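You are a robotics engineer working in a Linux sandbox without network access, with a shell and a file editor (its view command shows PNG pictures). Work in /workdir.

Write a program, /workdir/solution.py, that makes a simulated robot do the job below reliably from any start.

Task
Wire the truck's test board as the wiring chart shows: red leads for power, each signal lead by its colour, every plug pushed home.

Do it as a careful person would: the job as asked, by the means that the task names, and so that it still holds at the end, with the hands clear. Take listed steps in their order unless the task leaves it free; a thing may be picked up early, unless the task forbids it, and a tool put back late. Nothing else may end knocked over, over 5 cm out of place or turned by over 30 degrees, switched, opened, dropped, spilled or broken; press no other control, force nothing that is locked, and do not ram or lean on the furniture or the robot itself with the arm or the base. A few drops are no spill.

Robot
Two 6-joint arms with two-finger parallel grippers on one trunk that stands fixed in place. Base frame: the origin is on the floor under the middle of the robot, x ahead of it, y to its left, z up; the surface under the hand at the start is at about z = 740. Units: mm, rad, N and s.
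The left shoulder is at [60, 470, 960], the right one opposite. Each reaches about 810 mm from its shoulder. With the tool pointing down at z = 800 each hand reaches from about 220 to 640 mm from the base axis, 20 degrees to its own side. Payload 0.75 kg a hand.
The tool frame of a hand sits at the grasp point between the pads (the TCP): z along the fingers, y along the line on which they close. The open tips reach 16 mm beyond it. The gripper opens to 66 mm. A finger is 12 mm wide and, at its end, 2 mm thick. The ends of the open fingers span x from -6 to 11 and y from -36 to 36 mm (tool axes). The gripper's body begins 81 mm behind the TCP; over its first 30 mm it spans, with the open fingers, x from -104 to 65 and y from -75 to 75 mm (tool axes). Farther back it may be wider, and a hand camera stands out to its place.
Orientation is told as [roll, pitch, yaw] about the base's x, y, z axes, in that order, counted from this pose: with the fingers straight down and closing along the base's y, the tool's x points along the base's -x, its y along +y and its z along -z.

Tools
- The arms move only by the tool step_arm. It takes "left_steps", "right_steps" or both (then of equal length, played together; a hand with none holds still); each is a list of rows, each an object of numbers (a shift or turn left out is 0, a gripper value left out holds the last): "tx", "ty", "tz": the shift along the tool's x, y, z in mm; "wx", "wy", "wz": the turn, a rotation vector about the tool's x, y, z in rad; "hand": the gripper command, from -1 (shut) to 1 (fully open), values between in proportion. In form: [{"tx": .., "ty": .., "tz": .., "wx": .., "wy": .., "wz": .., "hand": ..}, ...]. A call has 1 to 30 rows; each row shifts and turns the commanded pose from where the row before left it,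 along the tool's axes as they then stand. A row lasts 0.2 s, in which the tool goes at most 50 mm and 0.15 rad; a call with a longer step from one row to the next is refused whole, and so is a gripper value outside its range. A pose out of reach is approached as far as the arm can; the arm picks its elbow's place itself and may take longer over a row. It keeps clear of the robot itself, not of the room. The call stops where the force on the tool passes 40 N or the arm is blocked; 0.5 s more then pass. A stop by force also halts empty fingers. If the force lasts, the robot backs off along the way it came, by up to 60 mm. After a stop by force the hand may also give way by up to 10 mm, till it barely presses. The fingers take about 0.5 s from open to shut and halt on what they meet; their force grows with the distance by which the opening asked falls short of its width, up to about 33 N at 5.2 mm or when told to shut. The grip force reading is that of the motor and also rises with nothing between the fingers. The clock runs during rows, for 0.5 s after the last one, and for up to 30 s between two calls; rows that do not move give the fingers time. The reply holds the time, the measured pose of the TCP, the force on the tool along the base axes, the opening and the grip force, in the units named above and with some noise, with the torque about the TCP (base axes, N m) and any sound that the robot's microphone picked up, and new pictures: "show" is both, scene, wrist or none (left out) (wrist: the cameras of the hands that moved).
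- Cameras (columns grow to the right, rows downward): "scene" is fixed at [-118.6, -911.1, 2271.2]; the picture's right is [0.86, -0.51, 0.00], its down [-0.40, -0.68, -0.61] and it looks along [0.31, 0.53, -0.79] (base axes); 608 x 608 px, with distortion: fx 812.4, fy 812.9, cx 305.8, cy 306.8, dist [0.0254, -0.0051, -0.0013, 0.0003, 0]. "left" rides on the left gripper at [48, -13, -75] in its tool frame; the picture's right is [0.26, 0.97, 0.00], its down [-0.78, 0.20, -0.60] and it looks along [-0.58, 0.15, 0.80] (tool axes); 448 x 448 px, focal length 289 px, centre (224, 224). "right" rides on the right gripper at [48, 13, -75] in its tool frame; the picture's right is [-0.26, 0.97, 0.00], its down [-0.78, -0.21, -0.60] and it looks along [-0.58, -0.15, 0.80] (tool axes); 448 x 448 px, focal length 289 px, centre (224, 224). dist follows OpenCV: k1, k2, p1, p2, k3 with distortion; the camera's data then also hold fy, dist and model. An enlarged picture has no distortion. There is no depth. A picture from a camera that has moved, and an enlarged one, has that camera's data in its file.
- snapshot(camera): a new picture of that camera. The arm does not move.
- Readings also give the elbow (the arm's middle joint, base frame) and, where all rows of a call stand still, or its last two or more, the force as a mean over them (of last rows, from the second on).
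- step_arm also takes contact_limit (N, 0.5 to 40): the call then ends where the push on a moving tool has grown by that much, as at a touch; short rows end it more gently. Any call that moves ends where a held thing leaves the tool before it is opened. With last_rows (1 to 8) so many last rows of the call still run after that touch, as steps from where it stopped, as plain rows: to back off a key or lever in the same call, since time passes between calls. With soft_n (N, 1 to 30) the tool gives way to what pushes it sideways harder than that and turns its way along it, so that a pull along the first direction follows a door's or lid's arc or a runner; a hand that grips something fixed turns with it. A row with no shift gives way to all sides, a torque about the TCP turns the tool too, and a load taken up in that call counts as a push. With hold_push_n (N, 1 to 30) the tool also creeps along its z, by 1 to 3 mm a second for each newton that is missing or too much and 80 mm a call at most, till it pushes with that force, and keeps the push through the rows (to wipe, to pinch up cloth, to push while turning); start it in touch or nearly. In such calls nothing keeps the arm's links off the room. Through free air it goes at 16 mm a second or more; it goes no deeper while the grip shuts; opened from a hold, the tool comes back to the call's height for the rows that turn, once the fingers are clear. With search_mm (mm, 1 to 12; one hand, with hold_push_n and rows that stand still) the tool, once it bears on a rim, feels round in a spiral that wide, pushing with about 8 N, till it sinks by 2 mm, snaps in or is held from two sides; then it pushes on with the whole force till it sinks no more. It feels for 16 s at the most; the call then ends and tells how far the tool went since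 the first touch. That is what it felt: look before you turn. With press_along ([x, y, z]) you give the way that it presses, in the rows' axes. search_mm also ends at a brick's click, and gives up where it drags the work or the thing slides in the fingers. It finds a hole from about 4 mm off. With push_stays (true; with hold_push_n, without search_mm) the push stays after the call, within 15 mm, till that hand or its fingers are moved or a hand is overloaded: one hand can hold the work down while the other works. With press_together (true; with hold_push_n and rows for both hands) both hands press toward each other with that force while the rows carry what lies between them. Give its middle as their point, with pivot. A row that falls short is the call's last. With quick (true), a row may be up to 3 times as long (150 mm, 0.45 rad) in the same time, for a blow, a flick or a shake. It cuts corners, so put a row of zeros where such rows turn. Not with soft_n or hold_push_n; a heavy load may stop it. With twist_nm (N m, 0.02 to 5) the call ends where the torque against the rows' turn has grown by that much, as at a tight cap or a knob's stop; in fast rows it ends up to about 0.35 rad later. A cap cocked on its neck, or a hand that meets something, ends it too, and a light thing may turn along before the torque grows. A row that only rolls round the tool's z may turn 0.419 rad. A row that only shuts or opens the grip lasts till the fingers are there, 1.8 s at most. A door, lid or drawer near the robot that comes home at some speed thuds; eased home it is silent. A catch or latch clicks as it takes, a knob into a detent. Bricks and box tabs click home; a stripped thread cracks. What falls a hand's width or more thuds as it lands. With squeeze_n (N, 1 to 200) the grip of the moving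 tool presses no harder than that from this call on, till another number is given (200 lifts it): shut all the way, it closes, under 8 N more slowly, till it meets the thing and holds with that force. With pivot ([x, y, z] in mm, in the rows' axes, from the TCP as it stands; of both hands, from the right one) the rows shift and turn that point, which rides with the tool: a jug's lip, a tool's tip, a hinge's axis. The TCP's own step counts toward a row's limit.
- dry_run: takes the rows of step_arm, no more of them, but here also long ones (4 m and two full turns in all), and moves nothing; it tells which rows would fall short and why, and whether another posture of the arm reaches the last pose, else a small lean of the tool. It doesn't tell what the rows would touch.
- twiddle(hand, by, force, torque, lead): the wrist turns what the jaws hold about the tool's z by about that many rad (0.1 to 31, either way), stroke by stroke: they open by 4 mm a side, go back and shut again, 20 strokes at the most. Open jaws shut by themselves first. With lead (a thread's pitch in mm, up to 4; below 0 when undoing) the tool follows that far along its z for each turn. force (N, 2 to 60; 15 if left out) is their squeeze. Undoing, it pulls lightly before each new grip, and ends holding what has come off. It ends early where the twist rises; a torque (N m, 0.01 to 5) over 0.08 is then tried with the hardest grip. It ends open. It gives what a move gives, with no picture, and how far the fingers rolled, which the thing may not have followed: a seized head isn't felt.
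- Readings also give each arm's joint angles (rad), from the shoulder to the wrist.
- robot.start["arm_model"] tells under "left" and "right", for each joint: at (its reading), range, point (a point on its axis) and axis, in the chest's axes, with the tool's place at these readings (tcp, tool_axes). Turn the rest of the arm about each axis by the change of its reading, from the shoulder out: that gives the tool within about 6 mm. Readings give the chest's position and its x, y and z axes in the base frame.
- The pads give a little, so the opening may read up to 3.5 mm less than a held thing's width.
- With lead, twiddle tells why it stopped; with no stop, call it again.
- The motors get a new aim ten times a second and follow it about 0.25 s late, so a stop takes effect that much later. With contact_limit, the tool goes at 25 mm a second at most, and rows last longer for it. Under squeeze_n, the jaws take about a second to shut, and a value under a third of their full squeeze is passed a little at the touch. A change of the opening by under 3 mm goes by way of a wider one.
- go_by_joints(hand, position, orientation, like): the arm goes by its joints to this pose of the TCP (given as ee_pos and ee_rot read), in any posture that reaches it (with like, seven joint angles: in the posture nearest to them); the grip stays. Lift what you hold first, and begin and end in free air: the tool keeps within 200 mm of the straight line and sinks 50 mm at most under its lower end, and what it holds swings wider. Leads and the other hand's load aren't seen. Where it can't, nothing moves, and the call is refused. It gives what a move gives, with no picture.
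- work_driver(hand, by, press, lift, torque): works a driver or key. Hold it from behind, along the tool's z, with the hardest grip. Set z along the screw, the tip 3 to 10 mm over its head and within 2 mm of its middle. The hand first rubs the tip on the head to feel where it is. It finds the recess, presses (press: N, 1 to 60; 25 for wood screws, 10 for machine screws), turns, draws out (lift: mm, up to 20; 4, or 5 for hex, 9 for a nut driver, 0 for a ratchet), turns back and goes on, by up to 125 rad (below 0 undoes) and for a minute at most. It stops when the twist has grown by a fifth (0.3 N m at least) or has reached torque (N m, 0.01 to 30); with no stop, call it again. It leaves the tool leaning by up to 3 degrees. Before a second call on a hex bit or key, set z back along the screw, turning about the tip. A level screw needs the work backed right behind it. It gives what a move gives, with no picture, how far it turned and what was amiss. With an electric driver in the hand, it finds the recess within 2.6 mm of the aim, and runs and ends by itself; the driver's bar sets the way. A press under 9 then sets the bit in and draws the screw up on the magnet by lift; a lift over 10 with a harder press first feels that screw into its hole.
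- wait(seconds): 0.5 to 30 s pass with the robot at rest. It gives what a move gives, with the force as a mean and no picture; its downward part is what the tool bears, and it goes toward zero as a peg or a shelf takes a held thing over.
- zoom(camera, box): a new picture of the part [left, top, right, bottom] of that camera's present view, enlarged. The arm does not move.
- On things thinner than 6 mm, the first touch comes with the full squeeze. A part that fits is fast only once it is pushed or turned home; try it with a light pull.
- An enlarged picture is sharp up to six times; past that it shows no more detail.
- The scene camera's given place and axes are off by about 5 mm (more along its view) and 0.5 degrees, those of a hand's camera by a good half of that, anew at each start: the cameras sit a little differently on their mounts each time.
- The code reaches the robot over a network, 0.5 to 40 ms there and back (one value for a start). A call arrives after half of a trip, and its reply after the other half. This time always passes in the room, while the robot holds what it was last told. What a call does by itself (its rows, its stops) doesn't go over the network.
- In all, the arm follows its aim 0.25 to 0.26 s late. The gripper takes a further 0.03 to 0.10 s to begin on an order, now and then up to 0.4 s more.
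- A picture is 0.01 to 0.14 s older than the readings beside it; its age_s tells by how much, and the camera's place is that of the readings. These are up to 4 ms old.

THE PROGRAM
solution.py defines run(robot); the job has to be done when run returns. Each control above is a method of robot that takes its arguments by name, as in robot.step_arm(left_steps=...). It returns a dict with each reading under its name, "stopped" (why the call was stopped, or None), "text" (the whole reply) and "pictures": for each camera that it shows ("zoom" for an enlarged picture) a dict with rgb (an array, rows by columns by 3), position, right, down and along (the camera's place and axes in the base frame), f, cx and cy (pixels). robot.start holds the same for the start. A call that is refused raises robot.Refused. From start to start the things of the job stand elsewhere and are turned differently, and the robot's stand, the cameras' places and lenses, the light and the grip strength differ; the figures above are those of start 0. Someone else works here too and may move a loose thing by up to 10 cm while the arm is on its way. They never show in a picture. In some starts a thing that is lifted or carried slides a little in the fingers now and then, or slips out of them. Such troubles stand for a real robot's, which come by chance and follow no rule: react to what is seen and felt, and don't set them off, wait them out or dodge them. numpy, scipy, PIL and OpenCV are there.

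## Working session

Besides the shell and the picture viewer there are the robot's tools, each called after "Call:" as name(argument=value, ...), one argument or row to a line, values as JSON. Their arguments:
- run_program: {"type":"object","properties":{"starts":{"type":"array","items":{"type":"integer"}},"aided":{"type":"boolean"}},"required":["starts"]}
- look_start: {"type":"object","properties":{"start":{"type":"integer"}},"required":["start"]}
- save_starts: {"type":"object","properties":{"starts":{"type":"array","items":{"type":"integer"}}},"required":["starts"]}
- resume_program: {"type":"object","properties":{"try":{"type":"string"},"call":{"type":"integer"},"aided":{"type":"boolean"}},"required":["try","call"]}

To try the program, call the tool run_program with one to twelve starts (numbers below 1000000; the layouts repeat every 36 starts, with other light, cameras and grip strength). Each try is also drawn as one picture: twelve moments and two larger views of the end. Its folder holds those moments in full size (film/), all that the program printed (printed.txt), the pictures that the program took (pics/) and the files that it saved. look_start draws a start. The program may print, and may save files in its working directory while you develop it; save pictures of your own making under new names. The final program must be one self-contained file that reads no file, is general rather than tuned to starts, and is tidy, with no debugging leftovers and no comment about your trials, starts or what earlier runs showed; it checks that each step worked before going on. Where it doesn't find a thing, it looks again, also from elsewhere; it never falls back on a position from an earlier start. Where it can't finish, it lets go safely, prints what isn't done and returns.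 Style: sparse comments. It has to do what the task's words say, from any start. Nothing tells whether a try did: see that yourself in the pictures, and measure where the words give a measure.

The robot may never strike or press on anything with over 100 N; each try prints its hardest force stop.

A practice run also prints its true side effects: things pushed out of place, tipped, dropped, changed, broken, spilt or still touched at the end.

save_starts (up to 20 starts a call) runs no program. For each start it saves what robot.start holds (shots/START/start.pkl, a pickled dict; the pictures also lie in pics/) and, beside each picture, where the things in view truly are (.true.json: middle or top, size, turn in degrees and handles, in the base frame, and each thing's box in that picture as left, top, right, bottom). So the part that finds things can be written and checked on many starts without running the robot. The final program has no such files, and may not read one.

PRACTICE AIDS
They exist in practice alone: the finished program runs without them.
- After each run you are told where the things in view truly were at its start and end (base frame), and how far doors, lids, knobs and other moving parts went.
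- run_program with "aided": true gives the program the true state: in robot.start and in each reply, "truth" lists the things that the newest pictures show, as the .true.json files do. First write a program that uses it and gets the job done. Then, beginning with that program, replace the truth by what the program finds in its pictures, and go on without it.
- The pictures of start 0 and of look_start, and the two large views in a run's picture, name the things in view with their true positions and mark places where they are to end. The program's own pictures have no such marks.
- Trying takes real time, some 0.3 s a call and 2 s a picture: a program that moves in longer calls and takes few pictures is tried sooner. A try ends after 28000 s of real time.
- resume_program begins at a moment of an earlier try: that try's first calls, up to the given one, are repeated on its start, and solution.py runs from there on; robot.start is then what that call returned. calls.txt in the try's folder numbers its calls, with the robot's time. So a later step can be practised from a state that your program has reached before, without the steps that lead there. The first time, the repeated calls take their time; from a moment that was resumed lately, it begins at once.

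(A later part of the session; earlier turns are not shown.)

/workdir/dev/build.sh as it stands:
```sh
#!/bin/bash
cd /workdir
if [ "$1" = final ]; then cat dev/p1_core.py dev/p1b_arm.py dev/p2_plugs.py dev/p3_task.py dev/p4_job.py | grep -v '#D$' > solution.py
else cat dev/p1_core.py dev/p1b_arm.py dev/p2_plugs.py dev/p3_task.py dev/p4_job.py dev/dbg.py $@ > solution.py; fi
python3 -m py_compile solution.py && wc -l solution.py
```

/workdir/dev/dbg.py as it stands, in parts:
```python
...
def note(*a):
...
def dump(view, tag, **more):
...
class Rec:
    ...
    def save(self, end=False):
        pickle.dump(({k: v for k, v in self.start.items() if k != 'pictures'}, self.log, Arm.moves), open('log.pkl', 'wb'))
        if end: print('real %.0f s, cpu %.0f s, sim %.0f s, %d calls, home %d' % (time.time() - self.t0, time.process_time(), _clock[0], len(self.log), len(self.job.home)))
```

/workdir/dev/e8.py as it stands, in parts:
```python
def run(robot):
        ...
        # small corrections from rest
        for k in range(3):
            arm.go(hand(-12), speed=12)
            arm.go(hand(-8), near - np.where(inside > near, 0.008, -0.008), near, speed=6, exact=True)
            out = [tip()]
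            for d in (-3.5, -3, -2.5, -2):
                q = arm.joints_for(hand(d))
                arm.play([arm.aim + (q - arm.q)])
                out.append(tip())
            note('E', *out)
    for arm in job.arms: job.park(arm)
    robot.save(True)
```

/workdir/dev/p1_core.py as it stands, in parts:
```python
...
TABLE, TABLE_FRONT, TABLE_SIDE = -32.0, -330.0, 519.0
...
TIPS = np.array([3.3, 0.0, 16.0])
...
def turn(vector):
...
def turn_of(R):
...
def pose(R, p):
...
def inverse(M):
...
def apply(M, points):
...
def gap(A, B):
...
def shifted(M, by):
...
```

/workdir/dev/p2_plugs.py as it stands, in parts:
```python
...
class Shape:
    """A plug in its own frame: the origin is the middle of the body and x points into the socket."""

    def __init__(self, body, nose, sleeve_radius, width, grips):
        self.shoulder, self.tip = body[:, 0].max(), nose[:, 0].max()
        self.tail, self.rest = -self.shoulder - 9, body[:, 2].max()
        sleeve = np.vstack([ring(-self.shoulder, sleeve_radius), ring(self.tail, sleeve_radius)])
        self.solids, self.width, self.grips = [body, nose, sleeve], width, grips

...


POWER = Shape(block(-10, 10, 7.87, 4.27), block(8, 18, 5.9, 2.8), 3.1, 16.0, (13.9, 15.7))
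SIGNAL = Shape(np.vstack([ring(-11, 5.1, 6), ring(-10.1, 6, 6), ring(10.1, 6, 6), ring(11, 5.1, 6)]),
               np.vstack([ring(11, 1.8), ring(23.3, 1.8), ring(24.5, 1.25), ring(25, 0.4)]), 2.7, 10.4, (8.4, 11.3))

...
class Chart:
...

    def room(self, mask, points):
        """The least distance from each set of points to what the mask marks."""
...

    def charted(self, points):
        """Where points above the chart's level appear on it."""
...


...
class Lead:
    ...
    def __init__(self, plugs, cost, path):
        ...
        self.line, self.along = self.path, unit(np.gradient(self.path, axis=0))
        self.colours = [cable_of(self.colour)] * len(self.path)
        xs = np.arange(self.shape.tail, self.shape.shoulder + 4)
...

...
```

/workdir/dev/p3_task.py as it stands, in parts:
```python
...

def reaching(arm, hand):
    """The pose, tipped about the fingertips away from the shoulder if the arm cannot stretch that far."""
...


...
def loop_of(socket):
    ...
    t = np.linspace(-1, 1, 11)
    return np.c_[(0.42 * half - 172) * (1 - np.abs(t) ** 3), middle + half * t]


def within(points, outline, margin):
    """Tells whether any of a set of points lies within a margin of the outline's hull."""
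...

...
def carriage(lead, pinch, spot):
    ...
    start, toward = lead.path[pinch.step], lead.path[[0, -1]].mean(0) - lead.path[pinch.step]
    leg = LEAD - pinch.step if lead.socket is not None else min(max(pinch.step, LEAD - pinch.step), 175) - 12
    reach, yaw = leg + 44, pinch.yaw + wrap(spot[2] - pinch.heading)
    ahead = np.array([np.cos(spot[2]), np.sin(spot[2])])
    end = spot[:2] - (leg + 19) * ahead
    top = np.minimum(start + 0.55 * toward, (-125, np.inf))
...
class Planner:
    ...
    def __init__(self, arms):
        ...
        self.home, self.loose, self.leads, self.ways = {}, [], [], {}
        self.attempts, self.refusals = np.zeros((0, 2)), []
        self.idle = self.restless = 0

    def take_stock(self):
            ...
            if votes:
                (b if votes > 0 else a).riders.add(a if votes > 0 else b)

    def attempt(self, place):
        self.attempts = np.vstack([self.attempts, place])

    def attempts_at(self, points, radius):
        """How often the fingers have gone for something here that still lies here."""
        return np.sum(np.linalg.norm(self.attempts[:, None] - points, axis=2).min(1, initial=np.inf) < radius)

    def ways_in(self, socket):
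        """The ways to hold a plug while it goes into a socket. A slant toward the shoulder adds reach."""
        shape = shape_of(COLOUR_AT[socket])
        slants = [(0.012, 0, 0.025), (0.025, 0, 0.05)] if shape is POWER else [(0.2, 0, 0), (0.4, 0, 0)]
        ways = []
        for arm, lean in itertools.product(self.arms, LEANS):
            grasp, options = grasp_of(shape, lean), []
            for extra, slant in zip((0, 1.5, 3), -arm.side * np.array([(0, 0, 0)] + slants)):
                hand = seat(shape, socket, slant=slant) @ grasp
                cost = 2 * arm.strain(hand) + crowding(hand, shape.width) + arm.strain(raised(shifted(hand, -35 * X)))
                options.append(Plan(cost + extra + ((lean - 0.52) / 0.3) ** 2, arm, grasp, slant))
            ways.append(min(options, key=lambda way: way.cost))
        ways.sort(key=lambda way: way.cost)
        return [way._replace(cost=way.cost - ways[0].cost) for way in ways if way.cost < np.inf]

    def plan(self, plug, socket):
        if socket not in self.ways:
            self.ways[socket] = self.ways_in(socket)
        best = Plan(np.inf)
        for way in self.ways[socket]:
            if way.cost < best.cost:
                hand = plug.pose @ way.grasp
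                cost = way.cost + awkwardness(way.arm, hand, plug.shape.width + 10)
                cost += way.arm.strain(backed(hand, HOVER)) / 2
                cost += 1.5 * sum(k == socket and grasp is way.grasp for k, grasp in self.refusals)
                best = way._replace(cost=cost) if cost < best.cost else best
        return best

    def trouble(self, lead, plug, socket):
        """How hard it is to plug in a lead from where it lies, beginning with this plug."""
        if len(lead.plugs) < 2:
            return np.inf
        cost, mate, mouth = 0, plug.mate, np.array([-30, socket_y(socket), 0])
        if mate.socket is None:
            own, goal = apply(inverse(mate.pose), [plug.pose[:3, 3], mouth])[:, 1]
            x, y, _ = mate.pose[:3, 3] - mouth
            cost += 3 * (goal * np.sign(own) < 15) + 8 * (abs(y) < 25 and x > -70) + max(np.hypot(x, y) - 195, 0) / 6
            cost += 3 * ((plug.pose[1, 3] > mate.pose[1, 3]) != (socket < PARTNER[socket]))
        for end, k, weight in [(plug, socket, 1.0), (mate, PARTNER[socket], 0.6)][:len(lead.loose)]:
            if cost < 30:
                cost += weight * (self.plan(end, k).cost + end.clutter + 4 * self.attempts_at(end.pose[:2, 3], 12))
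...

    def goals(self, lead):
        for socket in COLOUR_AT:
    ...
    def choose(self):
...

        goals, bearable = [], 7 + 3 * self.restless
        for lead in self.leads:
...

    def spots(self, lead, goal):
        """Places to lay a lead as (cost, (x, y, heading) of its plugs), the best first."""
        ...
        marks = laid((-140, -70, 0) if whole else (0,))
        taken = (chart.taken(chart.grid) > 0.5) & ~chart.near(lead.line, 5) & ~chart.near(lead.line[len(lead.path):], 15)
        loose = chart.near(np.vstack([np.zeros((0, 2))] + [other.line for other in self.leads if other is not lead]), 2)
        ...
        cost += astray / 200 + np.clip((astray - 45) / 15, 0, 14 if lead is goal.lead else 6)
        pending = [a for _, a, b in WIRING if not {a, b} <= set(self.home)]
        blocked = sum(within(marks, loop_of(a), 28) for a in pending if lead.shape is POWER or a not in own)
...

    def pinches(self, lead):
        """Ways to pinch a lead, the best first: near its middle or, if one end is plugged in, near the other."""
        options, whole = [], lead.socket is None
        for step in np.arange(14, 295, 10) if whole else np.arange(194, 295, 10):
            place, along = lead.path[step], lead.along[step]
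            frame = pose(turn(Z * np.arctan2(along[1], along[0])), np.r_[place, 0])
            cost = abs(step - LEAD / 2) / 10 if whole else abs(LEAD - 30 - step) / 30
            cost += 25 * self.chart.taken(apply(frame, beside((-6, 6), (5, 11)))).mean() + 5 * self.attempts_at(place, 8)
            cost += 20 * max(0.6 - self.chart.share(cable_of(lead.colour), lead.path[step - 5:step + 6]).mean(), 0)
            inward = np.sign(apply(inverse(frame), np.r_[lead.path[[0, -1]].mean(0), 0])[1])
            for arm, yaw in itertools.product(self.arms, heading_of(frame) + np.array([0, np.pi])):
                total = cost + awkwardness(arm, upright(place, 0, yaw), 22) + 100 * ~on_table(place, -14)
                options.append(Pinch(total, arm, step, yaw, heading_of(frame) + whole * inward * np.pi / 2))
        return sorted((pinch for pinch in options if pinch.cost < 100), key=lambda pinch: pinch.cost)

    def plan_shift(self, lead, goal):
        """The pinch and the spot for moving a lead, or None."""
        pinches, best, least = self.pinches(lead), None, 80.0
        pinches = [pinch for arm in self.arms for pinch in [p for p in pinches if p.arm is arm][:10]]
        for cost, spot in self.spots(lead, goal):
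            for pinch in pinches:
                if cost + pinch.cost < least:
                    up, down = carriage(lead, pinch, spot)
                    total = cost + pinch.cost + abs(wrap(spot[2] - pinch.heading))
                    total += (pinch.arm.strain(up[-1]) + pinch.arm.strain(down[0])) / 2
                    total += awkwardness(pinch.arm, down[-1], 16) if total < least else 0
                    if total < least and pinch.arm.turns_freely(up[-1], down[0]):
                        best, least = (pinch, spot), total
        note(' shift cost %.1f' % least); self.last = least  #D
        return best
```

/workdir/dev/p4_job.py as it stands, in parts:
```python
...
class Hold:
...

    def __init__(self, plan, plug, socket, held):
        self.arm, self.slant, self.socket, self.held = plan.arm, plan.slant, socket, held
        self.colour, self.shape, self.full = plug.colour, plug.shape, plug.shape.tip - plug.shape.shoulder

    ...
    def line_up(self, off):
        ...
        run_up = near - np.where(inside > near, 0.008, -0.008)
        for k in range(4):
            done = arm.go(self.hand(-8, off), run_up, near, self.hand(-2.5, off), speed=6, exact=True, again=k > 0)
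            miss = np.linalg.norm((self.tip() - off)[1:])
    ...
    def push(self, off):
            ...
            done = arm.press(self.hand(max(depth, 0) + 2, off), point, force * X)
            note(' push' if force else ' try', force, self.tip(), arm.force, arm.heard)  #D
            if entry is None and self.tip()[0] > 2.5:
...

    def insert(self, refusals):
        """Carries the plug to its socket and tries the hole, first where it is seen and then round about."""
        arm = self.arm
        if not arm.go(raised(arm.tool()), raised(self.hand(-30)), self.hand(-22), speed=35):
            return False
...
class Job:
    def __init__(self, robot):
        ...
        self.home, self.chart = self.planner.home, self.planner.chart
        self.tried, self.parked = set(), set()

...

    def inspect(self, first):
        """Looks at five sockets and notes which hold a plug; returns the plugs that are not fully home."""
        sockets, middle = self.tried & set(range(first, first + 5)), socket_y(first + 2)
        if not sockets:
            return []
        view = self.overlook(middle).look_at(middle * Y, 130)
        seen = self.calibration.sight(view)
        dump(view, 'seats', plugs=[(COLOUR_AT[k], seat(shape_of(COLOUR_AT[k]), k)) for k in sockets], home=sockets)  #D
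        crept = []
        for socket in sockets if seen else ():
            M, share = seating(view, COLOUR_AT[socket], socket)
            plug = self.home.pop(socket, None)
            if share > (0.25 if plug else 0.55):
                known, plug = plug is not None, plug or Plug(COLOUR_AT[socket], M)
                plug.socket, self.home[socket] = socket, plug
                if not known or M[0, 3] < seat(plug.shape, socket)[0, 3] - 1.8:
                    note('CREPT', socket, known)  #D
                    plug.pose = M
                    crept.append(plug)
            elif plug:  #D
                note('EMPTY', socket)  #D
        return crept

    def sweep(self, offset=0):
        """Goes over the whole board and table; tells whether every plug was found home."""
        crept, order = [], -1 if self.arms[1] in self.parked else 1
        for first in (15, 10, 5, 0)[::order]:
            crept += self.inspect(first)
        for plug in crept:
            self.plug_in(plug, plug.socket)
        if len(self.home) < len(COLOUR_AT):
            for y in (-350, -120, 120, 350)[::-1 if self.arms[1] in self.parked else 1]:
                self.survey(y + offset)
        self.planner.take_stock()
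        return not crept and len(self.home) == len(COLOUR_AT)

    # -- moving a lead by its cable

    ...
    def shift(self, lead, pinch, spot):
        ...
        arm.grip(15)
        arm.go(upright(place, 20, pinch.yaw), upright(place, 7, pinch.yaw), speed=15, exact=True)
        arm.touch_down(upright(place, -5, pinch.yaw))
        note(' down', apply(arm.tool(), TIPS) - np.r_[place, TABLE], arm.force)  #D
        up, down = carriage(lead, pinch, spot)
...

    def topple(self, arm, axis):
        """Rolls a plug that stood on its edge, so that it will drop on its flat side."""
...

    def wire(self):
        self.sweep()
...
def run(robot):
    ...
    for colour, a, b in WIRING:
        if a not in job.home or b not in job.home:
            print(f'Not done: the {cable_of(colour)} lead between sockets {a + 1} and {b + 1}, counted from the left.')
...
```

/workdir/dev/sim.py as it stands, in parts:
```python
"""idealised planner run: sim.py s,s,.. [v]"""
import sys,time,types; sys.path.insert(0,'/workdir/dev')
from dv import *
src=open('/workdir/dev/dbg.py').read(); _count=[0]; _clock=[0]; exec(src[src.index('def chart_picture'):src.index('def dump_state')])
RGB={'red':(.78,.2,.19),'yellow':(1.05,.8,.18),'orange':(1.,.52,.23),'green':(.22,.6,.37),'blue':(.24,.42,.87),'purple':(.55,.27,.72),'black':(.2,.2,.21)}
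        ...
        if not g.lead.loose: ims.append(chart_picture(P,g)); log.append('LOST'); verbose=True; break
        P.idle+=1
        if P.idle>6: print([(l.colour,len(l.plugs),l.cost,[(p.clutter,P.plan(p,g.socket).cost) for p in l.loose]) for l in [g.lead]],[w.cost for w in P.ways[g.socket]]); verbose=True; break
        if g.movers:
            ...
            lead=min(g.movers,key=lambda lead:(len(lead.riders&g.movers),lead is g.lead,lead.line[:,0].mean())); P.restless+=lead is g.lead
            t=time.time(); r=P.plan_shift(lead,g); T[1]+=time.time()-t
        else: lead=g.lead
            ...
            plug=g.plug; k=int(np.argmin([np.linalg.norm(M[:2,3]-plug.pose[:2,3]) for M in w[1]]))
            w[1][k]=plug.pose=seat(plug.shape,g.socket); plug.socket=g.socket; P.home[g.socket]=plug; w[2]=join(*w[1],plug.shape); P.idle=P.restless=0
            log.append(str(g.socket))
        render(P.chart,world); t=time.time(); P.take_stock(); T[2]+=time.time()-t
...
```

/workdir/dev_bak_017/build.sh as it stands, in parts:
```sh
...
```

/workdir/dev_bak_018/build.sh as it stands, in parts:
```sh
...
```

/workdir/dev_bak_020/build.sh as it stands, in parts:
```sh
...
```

```bash
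cd /workdir; cat > dev/ed.py <<'E'
def sub(path, old, new):
    s=open(path).read(); assert s.count(old)==1,(path,old[:60],s.count(old)); open(path,'w').write(s.replace(old,new))
def between(path, a, b, new):
    s=open(path).read(); assert s.count(a)==1,(path,a,s.count(a)); i=s.index(a); j=s.index(b,i) if b else len(s); open(path,'w').write(s[:i]+new+s[j:])
C,A,P,T,J,D=('/workdir/dev/'+n+'.py' for n in ('p1_core','p1b_arm','p2_plugs','p3_task','p4_job','dbg'))
E
cat > /tmp/ed2.py <<'E'
import sys; sys.path.insert(0,'/workdir/dev')
from ed import *
between(P,'    def room(self','    def charted(','''    def room(self, mask):
        """The distance from each point to what the mask marks."""
        return cv2.distanceTransform(np.uint8(~mask), cv2.DIST_L2, 3)

    def least(self, image, points):
        return np.nan_to_num(self.at(image, points)).min(-1)

''')
sub(P,"""        self.colours = [cable_of""","""        self.winding = np.sum(wrap(np.diff(np.arctan2(self.along[:, 1], self.along[:, 0]))))
        self.colours = [cable_of""")

sub(T,"(1 - np.abs(t) ** 3), middle + half * t]","(1 - t ** 4), middle + half * t]")
sub(T,'''def within(points''','''def trailing(first, mate, socket):
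    """Where a plug is likely to lie once the first of its lead is in a socket: the cable turns it outward."""
    side = np.sign(PARTNER[socket] - socket)
    forward, outward = np.maximum((-15 - first[0, 3], side * (socket_y(socket) - first[1, 3])), 0)
    angle = min(0.07 + (forward / 138) ** 2 + outward / 240, 1.75)
    swing, pivot = turn(-Z * angle * (side + heading_of(mate) / 2.5)), apply(mate, -30 * X)
    return pose(swing @ mate[:3, :3], pivot + swing @ (mate[:3, 3] - pivot))


def within(points''')
sub(T,"leg = LEAD - pinch.step if lead.socket is not None else min(max(pinch.step, LEAD - pinch.step), 175) - 12","leg = min(max(pinch.step, LEAD - pinch.step), 175) - 12")
sub(T,"end = spot[:2] - (leg + 19) * ahead","end = spot[:2] - (leg + (19 if lead.shape is POWER else 5)) * ahead")
sub(T,"""        self.attempts, self.refusals = np.zeros((0, 2)), []
""","""        self.attempts, self.refusals, self.berth = np.zeros((0, 2)), [], None
""")
sub(T,"""riders.add(a if votes > 0 else b)

""","""riders.add(a if votes > 0 else b)
        self.berth = self.chart.room(self.taken_without(self.leads))

    def taken_without(self, leads):
        \"\"\"Marks what else lies on the table.\"\"\"
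        taken = self.chart.taken(self.chart.grid) > 0.5
        for lead in leads:
            taken &= ~self.chart.near(lead.line, 5) & ~self.chart.near(lead.line[len(lead.path):], 15)
        return taken

""")
sub(T,'"""How often the fingers have gone for something here that still lies here."""','"""How often the fingers have gone for something here in vain."""')
between(T,"    def ways_in(self","    def goals(self",'''    def ways_in(self, socket):
        """The ways to hold a plug while it goes into a socket, the best first. A slant toward the shoulder adds reach."""
        if socket not in self.ways:
            shape, ways = shape_of(COLOUR_AT[socket]), []
            slants = [(0.012, 0, 0.025), (0.025, 0, 0.05)] if shape is POWER else [(0.2, 0, 0), (0.4, 0, 0)]
            for arm, lean in itertools.product(self.arms, LEANS):
                grasp, options = grasp_of(shape, lean), []
                for extra, slant in zip((0, 1.5, 3), -arm.side * np.array([(0, 0, 0)] + slants)):
                    hand = seat(shape, socket, slant=slant) @ grasp
                    cost = 2 * arm.strain(hand) + crowding(hand, shape.width) + arm.strain(raised(shifted(hand, -35 * X)))
                    options.append(Plan(cost + extra + ((lean - 0.52) / 0.3) ** 2, arm, grasp, slant))
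                ways.append(min(options, key=lambda way: way.cost))
            ways.sort(key=lambda way: way.cost)
            self.ways[socket] = [way._replace(cost=way.cost - ways[0].cost) for way in ways if way.cost < np.inf]
        return self.ways[socket]

    def plan(self, place, socket):
        """The best way to take a plug from where it lies into a socket."""
        best = Plan(np.inf)
        for way in self.ways_in(socket):
            if way.cost < best.cost:
                cost = way.cost + stooping(way.arm, place @ way.grasp, shape_of(COLOUR_AT[socket]))
                cost += 1.5 * sum(k == socket and grasp is way.grasp for k, grasp in self.refusals)
                best = way._replace(cost=cost) if cost < best.cost else best
        return best

    def hardship(self, first, mate, socket):
        """How hard it is to plug in both ends from these poses. The first must not pass over the other's cable."""
        side, mouth = np.sign(PARTNER[socket] - socket), np.array([-30, socket_y(socket), 0])
        own, goal = side * apply(inverse(mate), [first[:3, 3], mouth])[:, 1]
        if min(own, goal - 12, side * (mouth[1] - mate[1, 3]) - 18) < 0:
            return np.inf
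        then = trailing(first, mate, socket)
        cost = max(np.linalg.norm((mate[:3, 3] - mouth)[:2]) - 200, 0) / 6 + 0.5 * (gap(then, mate)[5]) ** 2
        cost += (max(20 - self.chart.least(self.berth, apply(then, np.array([-8, 8])[:, None] * X)), 0) / 9) ** 2
        if cost < 30:
            cost += self.plan(first, socket).cost + 0.4 * min(self.plan(then, PARTNER[socket]).cost, 12)
        return cost

    def trouble(self, lead, plug, socket):
        """How hard it is to plug in a lead from where it lies, beginning with this plug."""
        if len(lead.plugs) < 2:
            return np.inf
        cost = sum((1.0 if end is plug else 0.6) * (end.clutter + 6 * self.attempts_at(end.pose[:2, 3], 12))
                   for end in lead.loose)
        if lead.socket is not None:
            return cost + self.plan(plug.pose, socket).cost
        crossed = (lead.winding > 0) != ((plug is lead.plugs[0]) == (socket < PARTNER[socket]))
        return cost + (14 if lead.shape is POWER else 7) * crossed + self.hardship(plug.pose, plug.mate.pose, socket)

''')
sub(T,'''def reaching(arm''','''def stooping(arm, hand, shape):
    """How awkward it is to come down on a plug with open fingers."""
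    cost = awkwardness(arm, hand, shape.width + 10)
    return cost + arm.strain(backed(hand, HOVER)) / 2 if cost < np.inf else cost


def reaching(arm''')
between(T,"        goals, bearable = [], 7","    def spots(self",'''        goals = []
        for lead in self.leads:
            whole = lead.socket is None
            bearable = (7 if whole else 15) + 3 * min(self.restless, 4 if whole else 1)
            others = [other for other in self.leads if other is not lead and other.socket is None
                      and (whole or lead not in other.riders)]
            for plug, socket in self.goals(lead):
                loop, trouble = loop_of(socket), self.trouble(lead, plug, socket)
                in_loop = {other for other in others if within(other.marks, loop, 22)}
                choices = [(bearable, in_loop | {lead}, loop)]
                if trouble < bearable:
                    swept = np.vstack([loop, lead.path])
                    if whole:
                        swept = np.vstack([swept, apply(trailing(plug.pose, plug.mate.pose, socket), 18 * X)[:2]])
                    in_sweep = {other for other in others if within(other.marks[-len(other.loose):], swept, 8)}
                    choices.append((trouble, in_loop | in_sweep, swept))
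                for cost, movers, area in choices:
                    movers = {other for other in piled(movers | lead.riders) if other is lead or other in others}
                    movers -= set(others) if self.idle > 16 else set()
                    cost += sum(10 + 2 * self.attempts_at(other.path, 6) for other in movers)
                    cost += abs(lead.path[-1, 1] - socket_y(socket)) / 200 - 200 * (not whole)
                    cost += 3 * sum(k in (socket, PARTNER[socket]) for k, _ in self.refusals)
                    goals.append(Goal(cost, lead, plug, socket, movers, area))
        return min(goals, key=lambda goal: goal.cost, default=None)

''')
between(T,"        taken = (chart.taken(chart.grid) > 0.5) & ~chart.near(lead.line","        pending = [",'''        room = chart.room(self.taken_without([lead]) | ~chart.seen & on_table(chart.grid, 15))
        loose = chart.near(np.vstack([np.zeros((0, 2))] + [other.line for other in self.leads if other is not lead]), 2)
        cost = (np.maximum(28 - chart.least(room, plugs), 0) / 6) ** 2
        cost += 7 * np.clip((12 - chart.least(chart.room(loose), cable)) / 10, 0, 1) + 3 * spots[:, 2] ** 2
        cost += 100 * ~(on_table(plugs, 25).all(1) & on_table(cable, -12).all(1) & (plugs[..., 0] < -40).all(1))
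        own = [goal.socket] if lead is goal.lead else [socket for _, socket in self.goals(lead)]
        ends = socket_y(np.array([sorted((k, PARTNER[k] if whole else k)) for k in own]).reshape(-1, 2))
        astray = np.abs(spots[:, 1:2] - np.clip(spots[:, 1:2], ends[:, 1], ends[:, 0])).min(1, initial=1000)
        cost += astray / 200 + np.clip((astray - 30) / 15, 0, 14 if lead is goal.lead else 6)
        cost -= spots[:, 0] / 100 * (lead is goal.lead)
''')
between(T,"    def pinches(self",None,'''    def pinches(self, lead):
        """Ways to pinch a lead near its middle, the best first."""
        options = []
        for step in np.arange(14, 295, 10):
            place, along = lead.path[step], lead.along[step]
            frame = pose(turn(Z * np.arctan2(along[1], along[0])), np.r_[place, 0])
            cost = abs(step - LEAD / 2) / 10 + 5 * self.attempts_at(place, 8) + 100 * ~on_table(place, -14)
            cost += 25 * self.chart.taken(apply(frame, beside((-6, 6), (5, 11)))).mean()
            cost += 20 * max(0.6 - self.chart.share(cable_of(lead.colour), lead.path[step - 5:step + 6]).mean(), 0)
            inward = np.sign(apply(inverse(frame), np.r_[lead.path[[0, -1]].mean(0), 0])[1])
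            for arm, yaw in itertools.product(self.arms, heading_of(frame) + np.array([0, np.pi])):
                total = cost + awkwardness(arm, upright(place, 0, yaw), 22)
                options.append(Pinch(total, arm, step, yaw, heading_of(frame) + inward * np.pi / 2))
        return sorted((pinch for pinch in options if pinch.cost < 100), key=lambda pinch: pinch.cost)

    def plan_shift(self, lead, goal):
        """The pinch and the spot for moving a whole lead, or None."""
        pinches, best, least = self.pinches(lead), None, 80.0
        pinches = [pinch for arm in self.arms for pinch in [p for p in pinches if p.arm is arm][:10]]
        a, b = sorted((goal.socket, PARTNER[goal.socket]))
        for cost, spot in self.spots(lead, goal):
            if lead is goal.lead and any(cost + pinch.cost < least for pinch in pinches):
                left, right = (lying(lead.shape, *spot) @ pose(np.eye(3), y * Y) for y in (22, -22))
                cost += min(self.hardship(left, right, a), self.hardship(right, left, b), 15)
            for pinch in pinches:
                if cost + pinch.cost < least:
                    up, down = carriage(lead, pinch, spot)
                    total = cost + pinch.cost + abs(wrap(spot[2] - pinch.heading))
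                    total += (pinch.arm.strain(up[-1]) + pinch.arm.strain(down[0])) / 2
                    total += awkwardness(pinch.arm, down[-1], 16) if total < least else 0
                    if total < least and pinch.arm.turns_freely(up[-1], down[0]):
                        best, least = (pinch, spot), total
        note(' shift cost %.1f' % least); self.last = least  #D
        return best

    def plan_move(self, plug, goal):
        """How to hold the loose plug of a half plugged lead and a better place for it, or None."""
        shape, best, least = plug.shape, None, 40.0
        hindrance = plug.clutter / 3 + 6 * self.attempts_at(plug.pose[:2, 3], 12)
        holds = [Plan(hindrance + stooping(arm, plug.pose @ grasp, shape), arm, grasp, np.zeros(3))
                 for arm in self.arms for grasp in (grasp_of(shape, lean) for lean in LEANS[:7])]
        for cost, spot in self.spots(goal.lead, goal)[:100]:
            place = lying(shape, *spot)
            cost += self.plan(place, goal.socket).cost if cost < least else 0
            for hold in holds:
                if hold.cost < 22 and cost + hold.cost < least:
                    total = cost + hold.cost + stooping(hold.arm, place @ hold.grasp, shape)
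                    if total < least and hold.arm.turns_freely(plug.pose @ hold.grasp, place @ hold.grasp):
                        best, least = (hold, place), total
        note(' move cost %.1f' % least); self.last = least  #D
        return best
''')

# ---- job
between(J,"        for k in range(4):\n            done = arm.go(self.hand(-8","            note(' push'",'''        for k in range(3):
            done = arm.go(self.hand(-8, off), run_up, near, self.hand(-2.5, off), speed=6, exact=True, again=k > 0)
            note(' pre', self.tip() - off)  #D
            if not done or np.linalg.norm((self.tip() - off)[1:]) < 0.7 + 0.3 * k:
                break
        return done

    def push(self, off):
        """Pushes ever harder unless the tip glances off; tells whether the plug snapped home."""
        arm, point, entry = self.arm, apply(self.held, self.shape.tip * X), None
        arm.heard = arm.heard.replace('snap', '')
        for force in (0, 5, 9, 12, 15, 18, 21):
            depth, *across = self.tip() - off
            inside = depth > self.full / 3.8
            if np.linalg.norm(across) > (5 if inside else 3) or depth > self.full + 4:
                break
            if force > self.shape.entry and not inside:
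                break
            done = arm.press(self.hand(max(depth, 0) + 2, off), point, force * X)
''')
sub(P,"sleeve_radius, width, grips):","sleeve_radius, width, grips, entry):")
sub(P,"self.solids, self.width, self.grips = [body, nose, sleeve], width, grips","self.solids, self.width, self.grips, self.entry = [body, nose, sleeve], width, grips, entry")
sub(P,"16.0, (13.9, 15.7))","16.0, (13.9, 15.7), 15)")
sub(P,"2.7, 10.4, (8.4, 11.3))","2.7, 10.4, (8.4, 11.3), 9)")
sub(P,'''x points into the socket."""''','''x points into the socket.

    `entry` is the push (N) by which its tip is surely in a hole that it has met.
    """''')
sub(J,"        self.tried, self.parked = set(), set()","        self.tried, self.parked, self.proud = set(), set(), set()\n        self.pushed = collections.Counter()")
between(J,"    def inspect(self","    # -- moving a lead",'''    def inspect(self, first):
        """Looks at five sockets and notes which hold a plug, and which of those stand proud."""
        sockets, middle = self.tried & set(range(first, first + 5)), socket_y(first + 2)
        if not sockets:
            return
        view = self.overlook(middle).look_at(middle * Y, 130)
        seen = self.calibration.sight(view)
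        dump(view, 'seats', plugs=[(COLOUR_AT[k], seat(shape_of(COLOUR_AT[k]), k)) for k in sockets], home=sockets)  #D
        for socket in sockets if seen else ():
            M, share = seating(view, COLOUR_AT[socket], socket)
            plug = self.home.pop(socket, None)
            self.proud.discard(socket)
            if share > (0.22 if plug else 0.55):
                known, plug = plug is not None, plug or Plug(COLOUR_AT[socket], M)
                plug.pose, plug.socket, self.home[socket] = M, socket, plug
                if not known or M[0, 3] < -plug.shape.shoulder - (0.9 if plug.shape is POWER else 0.4):
                    note('CREPT', socket, known)  #D
                    self.proud.add(socket)
            elif plug:  #D
                note('EMPTY', socket)  #D

    def sweep(self, offset=0):
        """Goes over the whole board and table; tells whether nothing was left to do."""
        for first in (15, 10, 5, 0)[::-1 if self.arms[1] in self.parked else 1]:
            self.inspect(first)
        proud = sorted(socket for socket in self.proud if self.pushed[socket] < 2)
        for socket in proud:
            self.push_home(socket)
        if len(self.home) < len(COLOUR_AT):
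            for y in (-350, -120, 120, 350)[::-1 if self.arms[1] in self.parked else 1]:
                self.survey(y + offset)
        self.planner.take_stock()
        return not proud and len(self.home) == len(COLOUR_AT)

''')
between(J,"        arm.go(upright(place, 20, pinch.yaw)","        note(' down', apply(arm.tool(), TIPS) - np.r_[place","""        arm.go(upright(place, 20, pinch.yaw), upright(place, 3, pinch.yaw), speed=15, exact=True)
        for _ in range(4):
            height = apply(arm.tool(), TIPS)[2] - TABLE
            note(' height %.1f' % height, arm.force)  #D
            if height < 0.9 or arm.force[2] > 9 or not arm.correct(-min(height, 3) * Z):
                break
""")
between(J,"    def topple(self","    def wire(self",'''    def seize(self, plug, plan):
        """Closes the fingers on a plug on the table or in its socket; returns the Hold, or None."""
        arm, grasp, shape = plan.arm, plan.grasp, plug.shape
        opening = shape.width + 10

        def levelled(M):
            if plug.socket is not None:
                return seat(shape, plug.socket, apply(M, shape.tip * X)[0], plan.slant)
            level = lying(shape, *M[:2, 3], heading_of(M))
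            return shifted(level, np.clip(M[2, 3] - level[2, 3], -2, 4) * Z)

        self.make_room(arm)
        hover = backed(levelled(plug.pose) @ grasp, HOVER)
        if not self.rise(arm, raised(hover, 60), hover, opening=opening, exact=True) or not self.locate(arm, plug):
            return None
        arm.go(backed(levelled(plug.pose) @ grasp, 17), speed=12, exact=True)
        view = arm.look_at(plug.pose[:3, 3], 170)
        found, share = fit_plug(view, plug.colour, plug.pose, (2.5, 2.5, 2, 0.2, 0.1, 0.1))
        dump(view, 'close', plugs=[(plug.colour, found)])  #D
        note(' close %.2f' % share, found[:3, 3], np.degrees(turn_of(found[:3, :3])))  #D
        for rise in (0, 4) if share > 0.3 or plug.socket is not None else ():
            hand = shifted(levelled(found) @ grasp, rise * Z)
            arm.go(hand, speed=5)
            note(' down', gap(arm.tool(), hand)[:3], arm.force)  #D
            held = inverse(arm.tool()) @ found
            arm.grip(0)
            if shape.fills(arm.width):
                R = inverse(grasp)[:3, :3]
                R = turn(Y * turn_of(held[:3, :3] @ R.T)[1]) @ R @ turn(X * np.pi / 6 * (arm.width < 9.8))
                return Hold(plan, plug, pose(R, held[:3, 3] * [1, 0, 1]))
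            note(' BAD GRIP', arm.width)  #D
            dump(arm.look(), 'badgrip')  #D
            arm.grip(opening)
        self.let_go(arm, opening)
        return None

    def pick(self, plug, plan):
        """Takes a plug off the table or out of its socket; returns the Hold, or None."""
        hold, arm = self.seize(plug, plan) if plan.arm else None, plan.arm
        if hold is None:
            self.planner.attempt(plug.pose[:2, 3])
            return None
        if plug.socket is None:
            arm.go(shifted(arm.tool(), [-8 * (plug.pose[0, 3] > -50), 0, 25]), speed=20)
        else:
            arm.go(shifted(arm.tool(), -35 * X), speed=8)
            plug.socket = self.home.pop(plug.socket).socket = None
        hold.refit(arm.look_at((arm.tool() @ hold.held)[:3, 3], 190))
        if plug.shape.fills(arm.width):
            return hold
        note(' SLIPPED', arm.width)  #D
        self.planner.attempt(plug.pose[:2, 3])
        self.lay_down(hold, plug.pose if plug.pose[2, 3] < -15 else lying(plug.shape, -70, plug.pose[1, 3], 0))
        return None

    def lay_down(self, hold, place):
        arm, hand = hold.arm, place @ hold.grasp
        hand = shifted(hand, np.clip(place[2, 3] - (hand @ hold.held)[2, 3], 1.5, 8) * Z)
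        if arm.width > 0.5:
            arm.go(shifted(arm.tool(), -15 * X * (apply(arm.tool(), TIPS)[0] > -45)), speed=10)
            if arm.go(raised(arm.tool()), raised(hand), shifted(hand, 12 * Z), speed=35, exact=True):
                arm.go(hand, speed=6)
        self.let_go(arm, hold.shape.width + 10)

    def plug_in(self, plug, socket):
        """Tells whether the plug went home; if it did not, it is left on the table."""
        planner, plan, shape = self.planner, self.planner.plan(plug.pose, socket), plug.shape
        note('PLAN', plug.colour, socket, plug.pose[:2, 3], '%.0f deg' % np.degrees(heading_of(plug.pose)), 'cost %.1f' % plan.cost, plan.arm and plan.arm.name, None if plan.arm is None else 'lean %.0f' % np.degrees(np.arccos(-plan.grasp[2, 2])), '' if plan.slant is None else plan.slant * 57)  #D
        hold, arm = self.pick(plug, plan), plan.arm
        if hold is None:
            return False
        self.tried.add(socket)
        if hold.insert(socket, sum(k == socket for k, _ in planner.refusals)):
            plug.pose, plug.socket, self.home[socket] = seat(shape, socket), socket, plug
            self.let_go(arm, shape.width + 16)
            dump(arm.look_at(plug.pose[:3, 3], 150), 'home', plugs=[(plug.colour, plug.pose)])  #D
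            note('HOME', socket)  #D
            return True
        place = lying(shape, min(plug.pose[0, 3], -70), plug.pose[1, 3], heading_of(plug.pose))
        if arm.width > 2:
            planner.refusals.append((socket, plan.grasp))
            planner.attempt(place[:2, 3])
            arm.trail = Trail()
        self.lay_down(hold, place)
        return False

    def push_home(self, socket):
        note('PLAN push', socket)  #D
        self.pushed[socket] += 1
        hold = self.seize(self.home[socket], self.planner.ways_in(socket)[0])
        if hold:
            hold.socket = socket
            hold.push(np.zeros(3))
            self.let_go(hold.arm, hold.shape.width + 16)

    def rearrange(self, goal):
        """Lays the loose end of a half plugged lead better or, failing that, unplugs the other end."""
        planner, lead = self.planner, goal.lead
        plan, place = goal.plug and planner.restless < 3 and planner.plan_move(goal.plug, goal) or (None, None)
        note('PLAN', 'move' if plan else 'unplug', lead.colour, lead.path[-1], plan and (place[:2, 3], heading_of(place)))  #D
        if plan:
            hold = self.pick(goal.plug, plan)
        else:
            place = lying(lead.shape, -90, socket_y(lead.socket), 0)
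            hold = self.pick(lead.plugs[0], planner.ways_in(lead.socket)[0])
            for _ in range(2 if hold else 0):
                planner.attempt(place[:2, 3])
                planner.restless = 0
        if hold:
            self.lay_down(hold, place)
        return place[1, 3]

    def advance(self, goal):
        """Takes the next step toward a goal; returns the values of y around which things may have moved."""
        planner = self.planner
        planner.idle += 1
        if not goal.movers:
            if self.plug_in(goal.plug, goal.socket):
                planner.idle = planner.restless = 0
            return np.r_[goal.lead.line[:, 1], socket_y(goal.socket)]
        lead = min(goal.movers, key=lambda lead: (len(lead.riders & goal.movers), lead is goal.lead, lead.line[:, 0].mean()))
        planner.restless += lead is goal.lead
        if lead.socket is not None:
            return np.r_[lead.line[:, 1], self.rearrange(goal)]
        pinch, spot = planner.plan_shift(lead, goal) or (None, lead.path[-1])
        note('PLAN shift', lead.colour, lead.path[-1], 'for', goal.lead.colour, goal.socket, len(goal.movers), pinch and (pinch.arm.name, int(pinch.step)), 'to', spot)  #D
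        planner.attempt(lead.path[pinch.step if pinch else 0])
        if pinch:
            self.shift(lead, pinch, spot)
        return np.r_[lead.line[:, 1], spot[1] - 30, spot[1] + 30, spot[1] - 160 * np.sin(spot[-1]) * bool(pinch)]

''')
sub(J,"plug.socket = self.home.pop(plug.socket).socket = None","self.home.pop(plug.socket)\n            self.proud.discard(plug.socket)\n            plug.socket = None")
sub(J,"""    def __init__(self, plan, plug, socket, held):
        self.arm, self.slant, self.socket, self.held = plan.arm, plan.slant, socket, held
""","""    def __init__(self, plan, plug, held):
        self.arm, self.grasp, self.slant, self.socket, self.held = plan.arm, plan.grasp, plan.slant, plug.socket, held
""")
sub(J,"            hold.socket = socket\n","")
sub(J,"def insert(self, refusals):","def insert(self, socket, refusals):")
sub(J,"""round about.\"\"\"
        arm = self.arm
""","""round about.\"\"\"
        arm, self.socket = self.arm, socket
""")
sub(J,"if a not in job.home or b not in job.home:","if {a, b} - set(job.home) or {a, b} & job.proud:")
sub(D,"        if end: print(","        if not end and _clock[0] > 1700: raise Stuck('dev time cap')\n        if end: print(")
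E
python3 /tmp/ed2.py && dev/build.sh && python3 - <<'E'
import re
s=open('/workdir/dev/sim.py').read()
s=s.replace("P.plan(p,g.socket)","P.plan(p.pose,g.socket)")
s=s.replace("t=time.time(); r=P.plan_shift(lead,g); T[1]+=time.time()-t","t=time.time(); r=P.plan_shift(lead,g) if lead.socket is None else P.plan_move(g.plug,g); T[1]+=time.time()-t\n            if r and lead.socket is not None: r=r[0],np.r_[r[1][:2,3],heading_of(r[1])]")
s=s.replace("            w[1][k]=plug.pose=seat(","            if g.lead.socket is None: w[1][1-k]=trailing(w[1][k],w[1][1-k],g.socket)\n            w[1][k]=plug.pose=seat(")
s=s.replace("log.append(str(g.socket))","log.append(str(g.socket)+('<%.0f>'%tr if tr>5 else ''))").replace("        P.idle+=1\n","        P.idle+=1; tr=P.trouble(g.lead,g.plug,g.socket)\n")
open('/workdir/dev/sim.py','w').write(s)
E
(python3 dev/sim.py 1,2,3,4,5,6 > /tmp/a.txt 2>&1 & python3 dev/sim.py 7,9,10,11,13,18 > /tmp/b.txt 2>&1; wait); cat /tmp/a.txt /tmp/b.txt | cut -c1-260
```

```text
1940 solution.py
1 x540 home 17 shifts 5 [ 2.  3. 45.] (20/10 r3) 3 0 10 13 yel 5 1 pur 12 11 19 16 18 15 yel* 2 4 yel blu 14 17 6 LOST
2 x587 home 20 shifts 6 [ 1.  3. 44.] (20/10 r3) 2 4 3 0 yel 6 8 5 1 7<6> yel*H 9 pur 16 19 gre* 18 15 blu 13 10 11<5> 12 blu* 14 17
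3 x543 home 19 shifts 7 [ 2. 10. 51.] (20/10 r1) yel 1 5 2 4 pur 19 16 12 11 bla 18 15 yel 0 3 yel blu 17 14 8 6 13 10 yel* 9 LOST
4 x532 home 20 shifts 6 [ 2.  3. 43.] (20/10 r0) 6 8 0 3 5 1 yel* 7 9 blu 13 10 yel* 2 4 pur* 11 12 ora 18 15 blu 14 17 19 16
5 x586 home 7 shifts 1 [ 1.  1. 19.] (20/10 r3) 6 8 7 9 3 0 yel 4 LOST
6 x535 home 20 shifts 10 [ 1.  6. 43.] (20/10 r5) yel 2 4 3 0 yel* 5 1 blu 6 8 ora bla 14 17 gre 10 13 gre* 15 18 yel* 7 9 pur* 11 12 ora* 16 19
7 x537 home 7 shifts 3 [ 1.  2. 27.] (20/10 r2) 3 0 pur 16 19 yel 6 8 yel 5 LOST
9 x534 home 20 shifts 9 [ 2.  7. 52.] (20/10 r2) 0 3 yel 5 1 2<7> 4 pur 16 19 blu 7 9 blu* blu* 14 17 gre* 15 18 yel* 8 6 bla* 10 13 pur* 11 12
10 x538 home 20 shifts 12 [ 2. 37. 57.] (20/10 r5) pur 16 19 yel 0 yel 3 2 4 yel* 1 5 bla gre 11 12 gre* bla 18 15 13<5> 10 yel* blu 7 9 6 8 blu*[26] blu* 14 17
11 x536 home 20 shifts 7 [ 1.  4. 42.] (20/10 r2) 8 6 7 9 pur 16 19 yel 2 4 yel 5 1 3 0 gre bla 15 18 blu 17 14 12 11 bla* 13 10
13 x591 home 20 shifts 7 [ 1.  3. 43.] (20/10 r1) yel 5 yel 1 3 0 2 4 yel 7 9 8<6> yel*H 6 bla 18 15 blu 14 17 10 13 pur 11 12 19<7> 16
18 x483 home 20 shifts 12 [ 1. 10. 46.] (20/10 r3) yel 3 0 2 4 yel* 5<8> 1 yel*[20] blu 8 6 yel* 7 9 gre bla* gre 10 13 ora 15 18 blu* 14 17 pur* 11 12 ora*[13] 16 19
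```

```bash
cd /workdir; ls; ls dev; wc -l dev/p*.py dev/dbg.py solution.py; cat dev/build.sh
```

```text
__pycache__
dev
dev_bak_017
dev_bak_018
dev_bak_020
out
pics
runs
shots
solution.py
start0
ba.py
ba2.py
base0.py
build.sh
cm.py
dbg.py
dv.py
e0.py
e1.py
e2.py
e3.py
e4.py
e5.py
e6.py
e7.py
e8.py
ed.py
kin.py
m1.py
m2.py
m3.py
m4.py
m5.py
m6.py
m7.py
m8.py
m9.py
mont.py
n.py
n1.py
n10.py
n2.py
n3.py
n4.py
n5.py
n6.py
n7.py
n8.py
n9.py
o1.py
o10.py
o11.py
o12.py
o13.py
o14.py
o15.py
o2.py
o3.py
o4.py
o5.py
o6.py
o7.py
o8.py
o9.py
old_p3.txt
p1_core.py
p1b_arm.py
p2_plugs.py
p3_task.py
p4_job.py
q1.py
q2.py
q3.py
q4.py
q5.py
q6.py
q7.py
q8.py
r1.py
r2.py
r3.py
r4.py
r5.py
s1.py
s2.py
s3.py
s4.py
s5.py
sim.py
t1.py
t2.py
t3.py
t4.py
t5.py
t6.py
u.py
   470 dev/p1_core.py
   213 dev/p1b_arm.py
   363 dev/p2_plugs.py
   375 dev/p3_task.py
   471 dev/p4_job.py
    48 dev/dbg.py
  1940 solution.py
  3880 total
#!/bin/bash
cd /workdir
if [ "$1" = final ]; then cat dev/p1_core.py dev/p1b_arm.py dev/p2_plugs.py dev/p3_task.py dev/p4_job.py | grep -v '#D$' > solution.py
else cat dev/p1_core.py dev/p1b_arm.py dev/p2_plugs.py dev/p3_task.py dev/p4_job.py dev/dbg.py $@ > solution.py; fi
python3 -m py_compile solution.py && wc -l solution.py
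```

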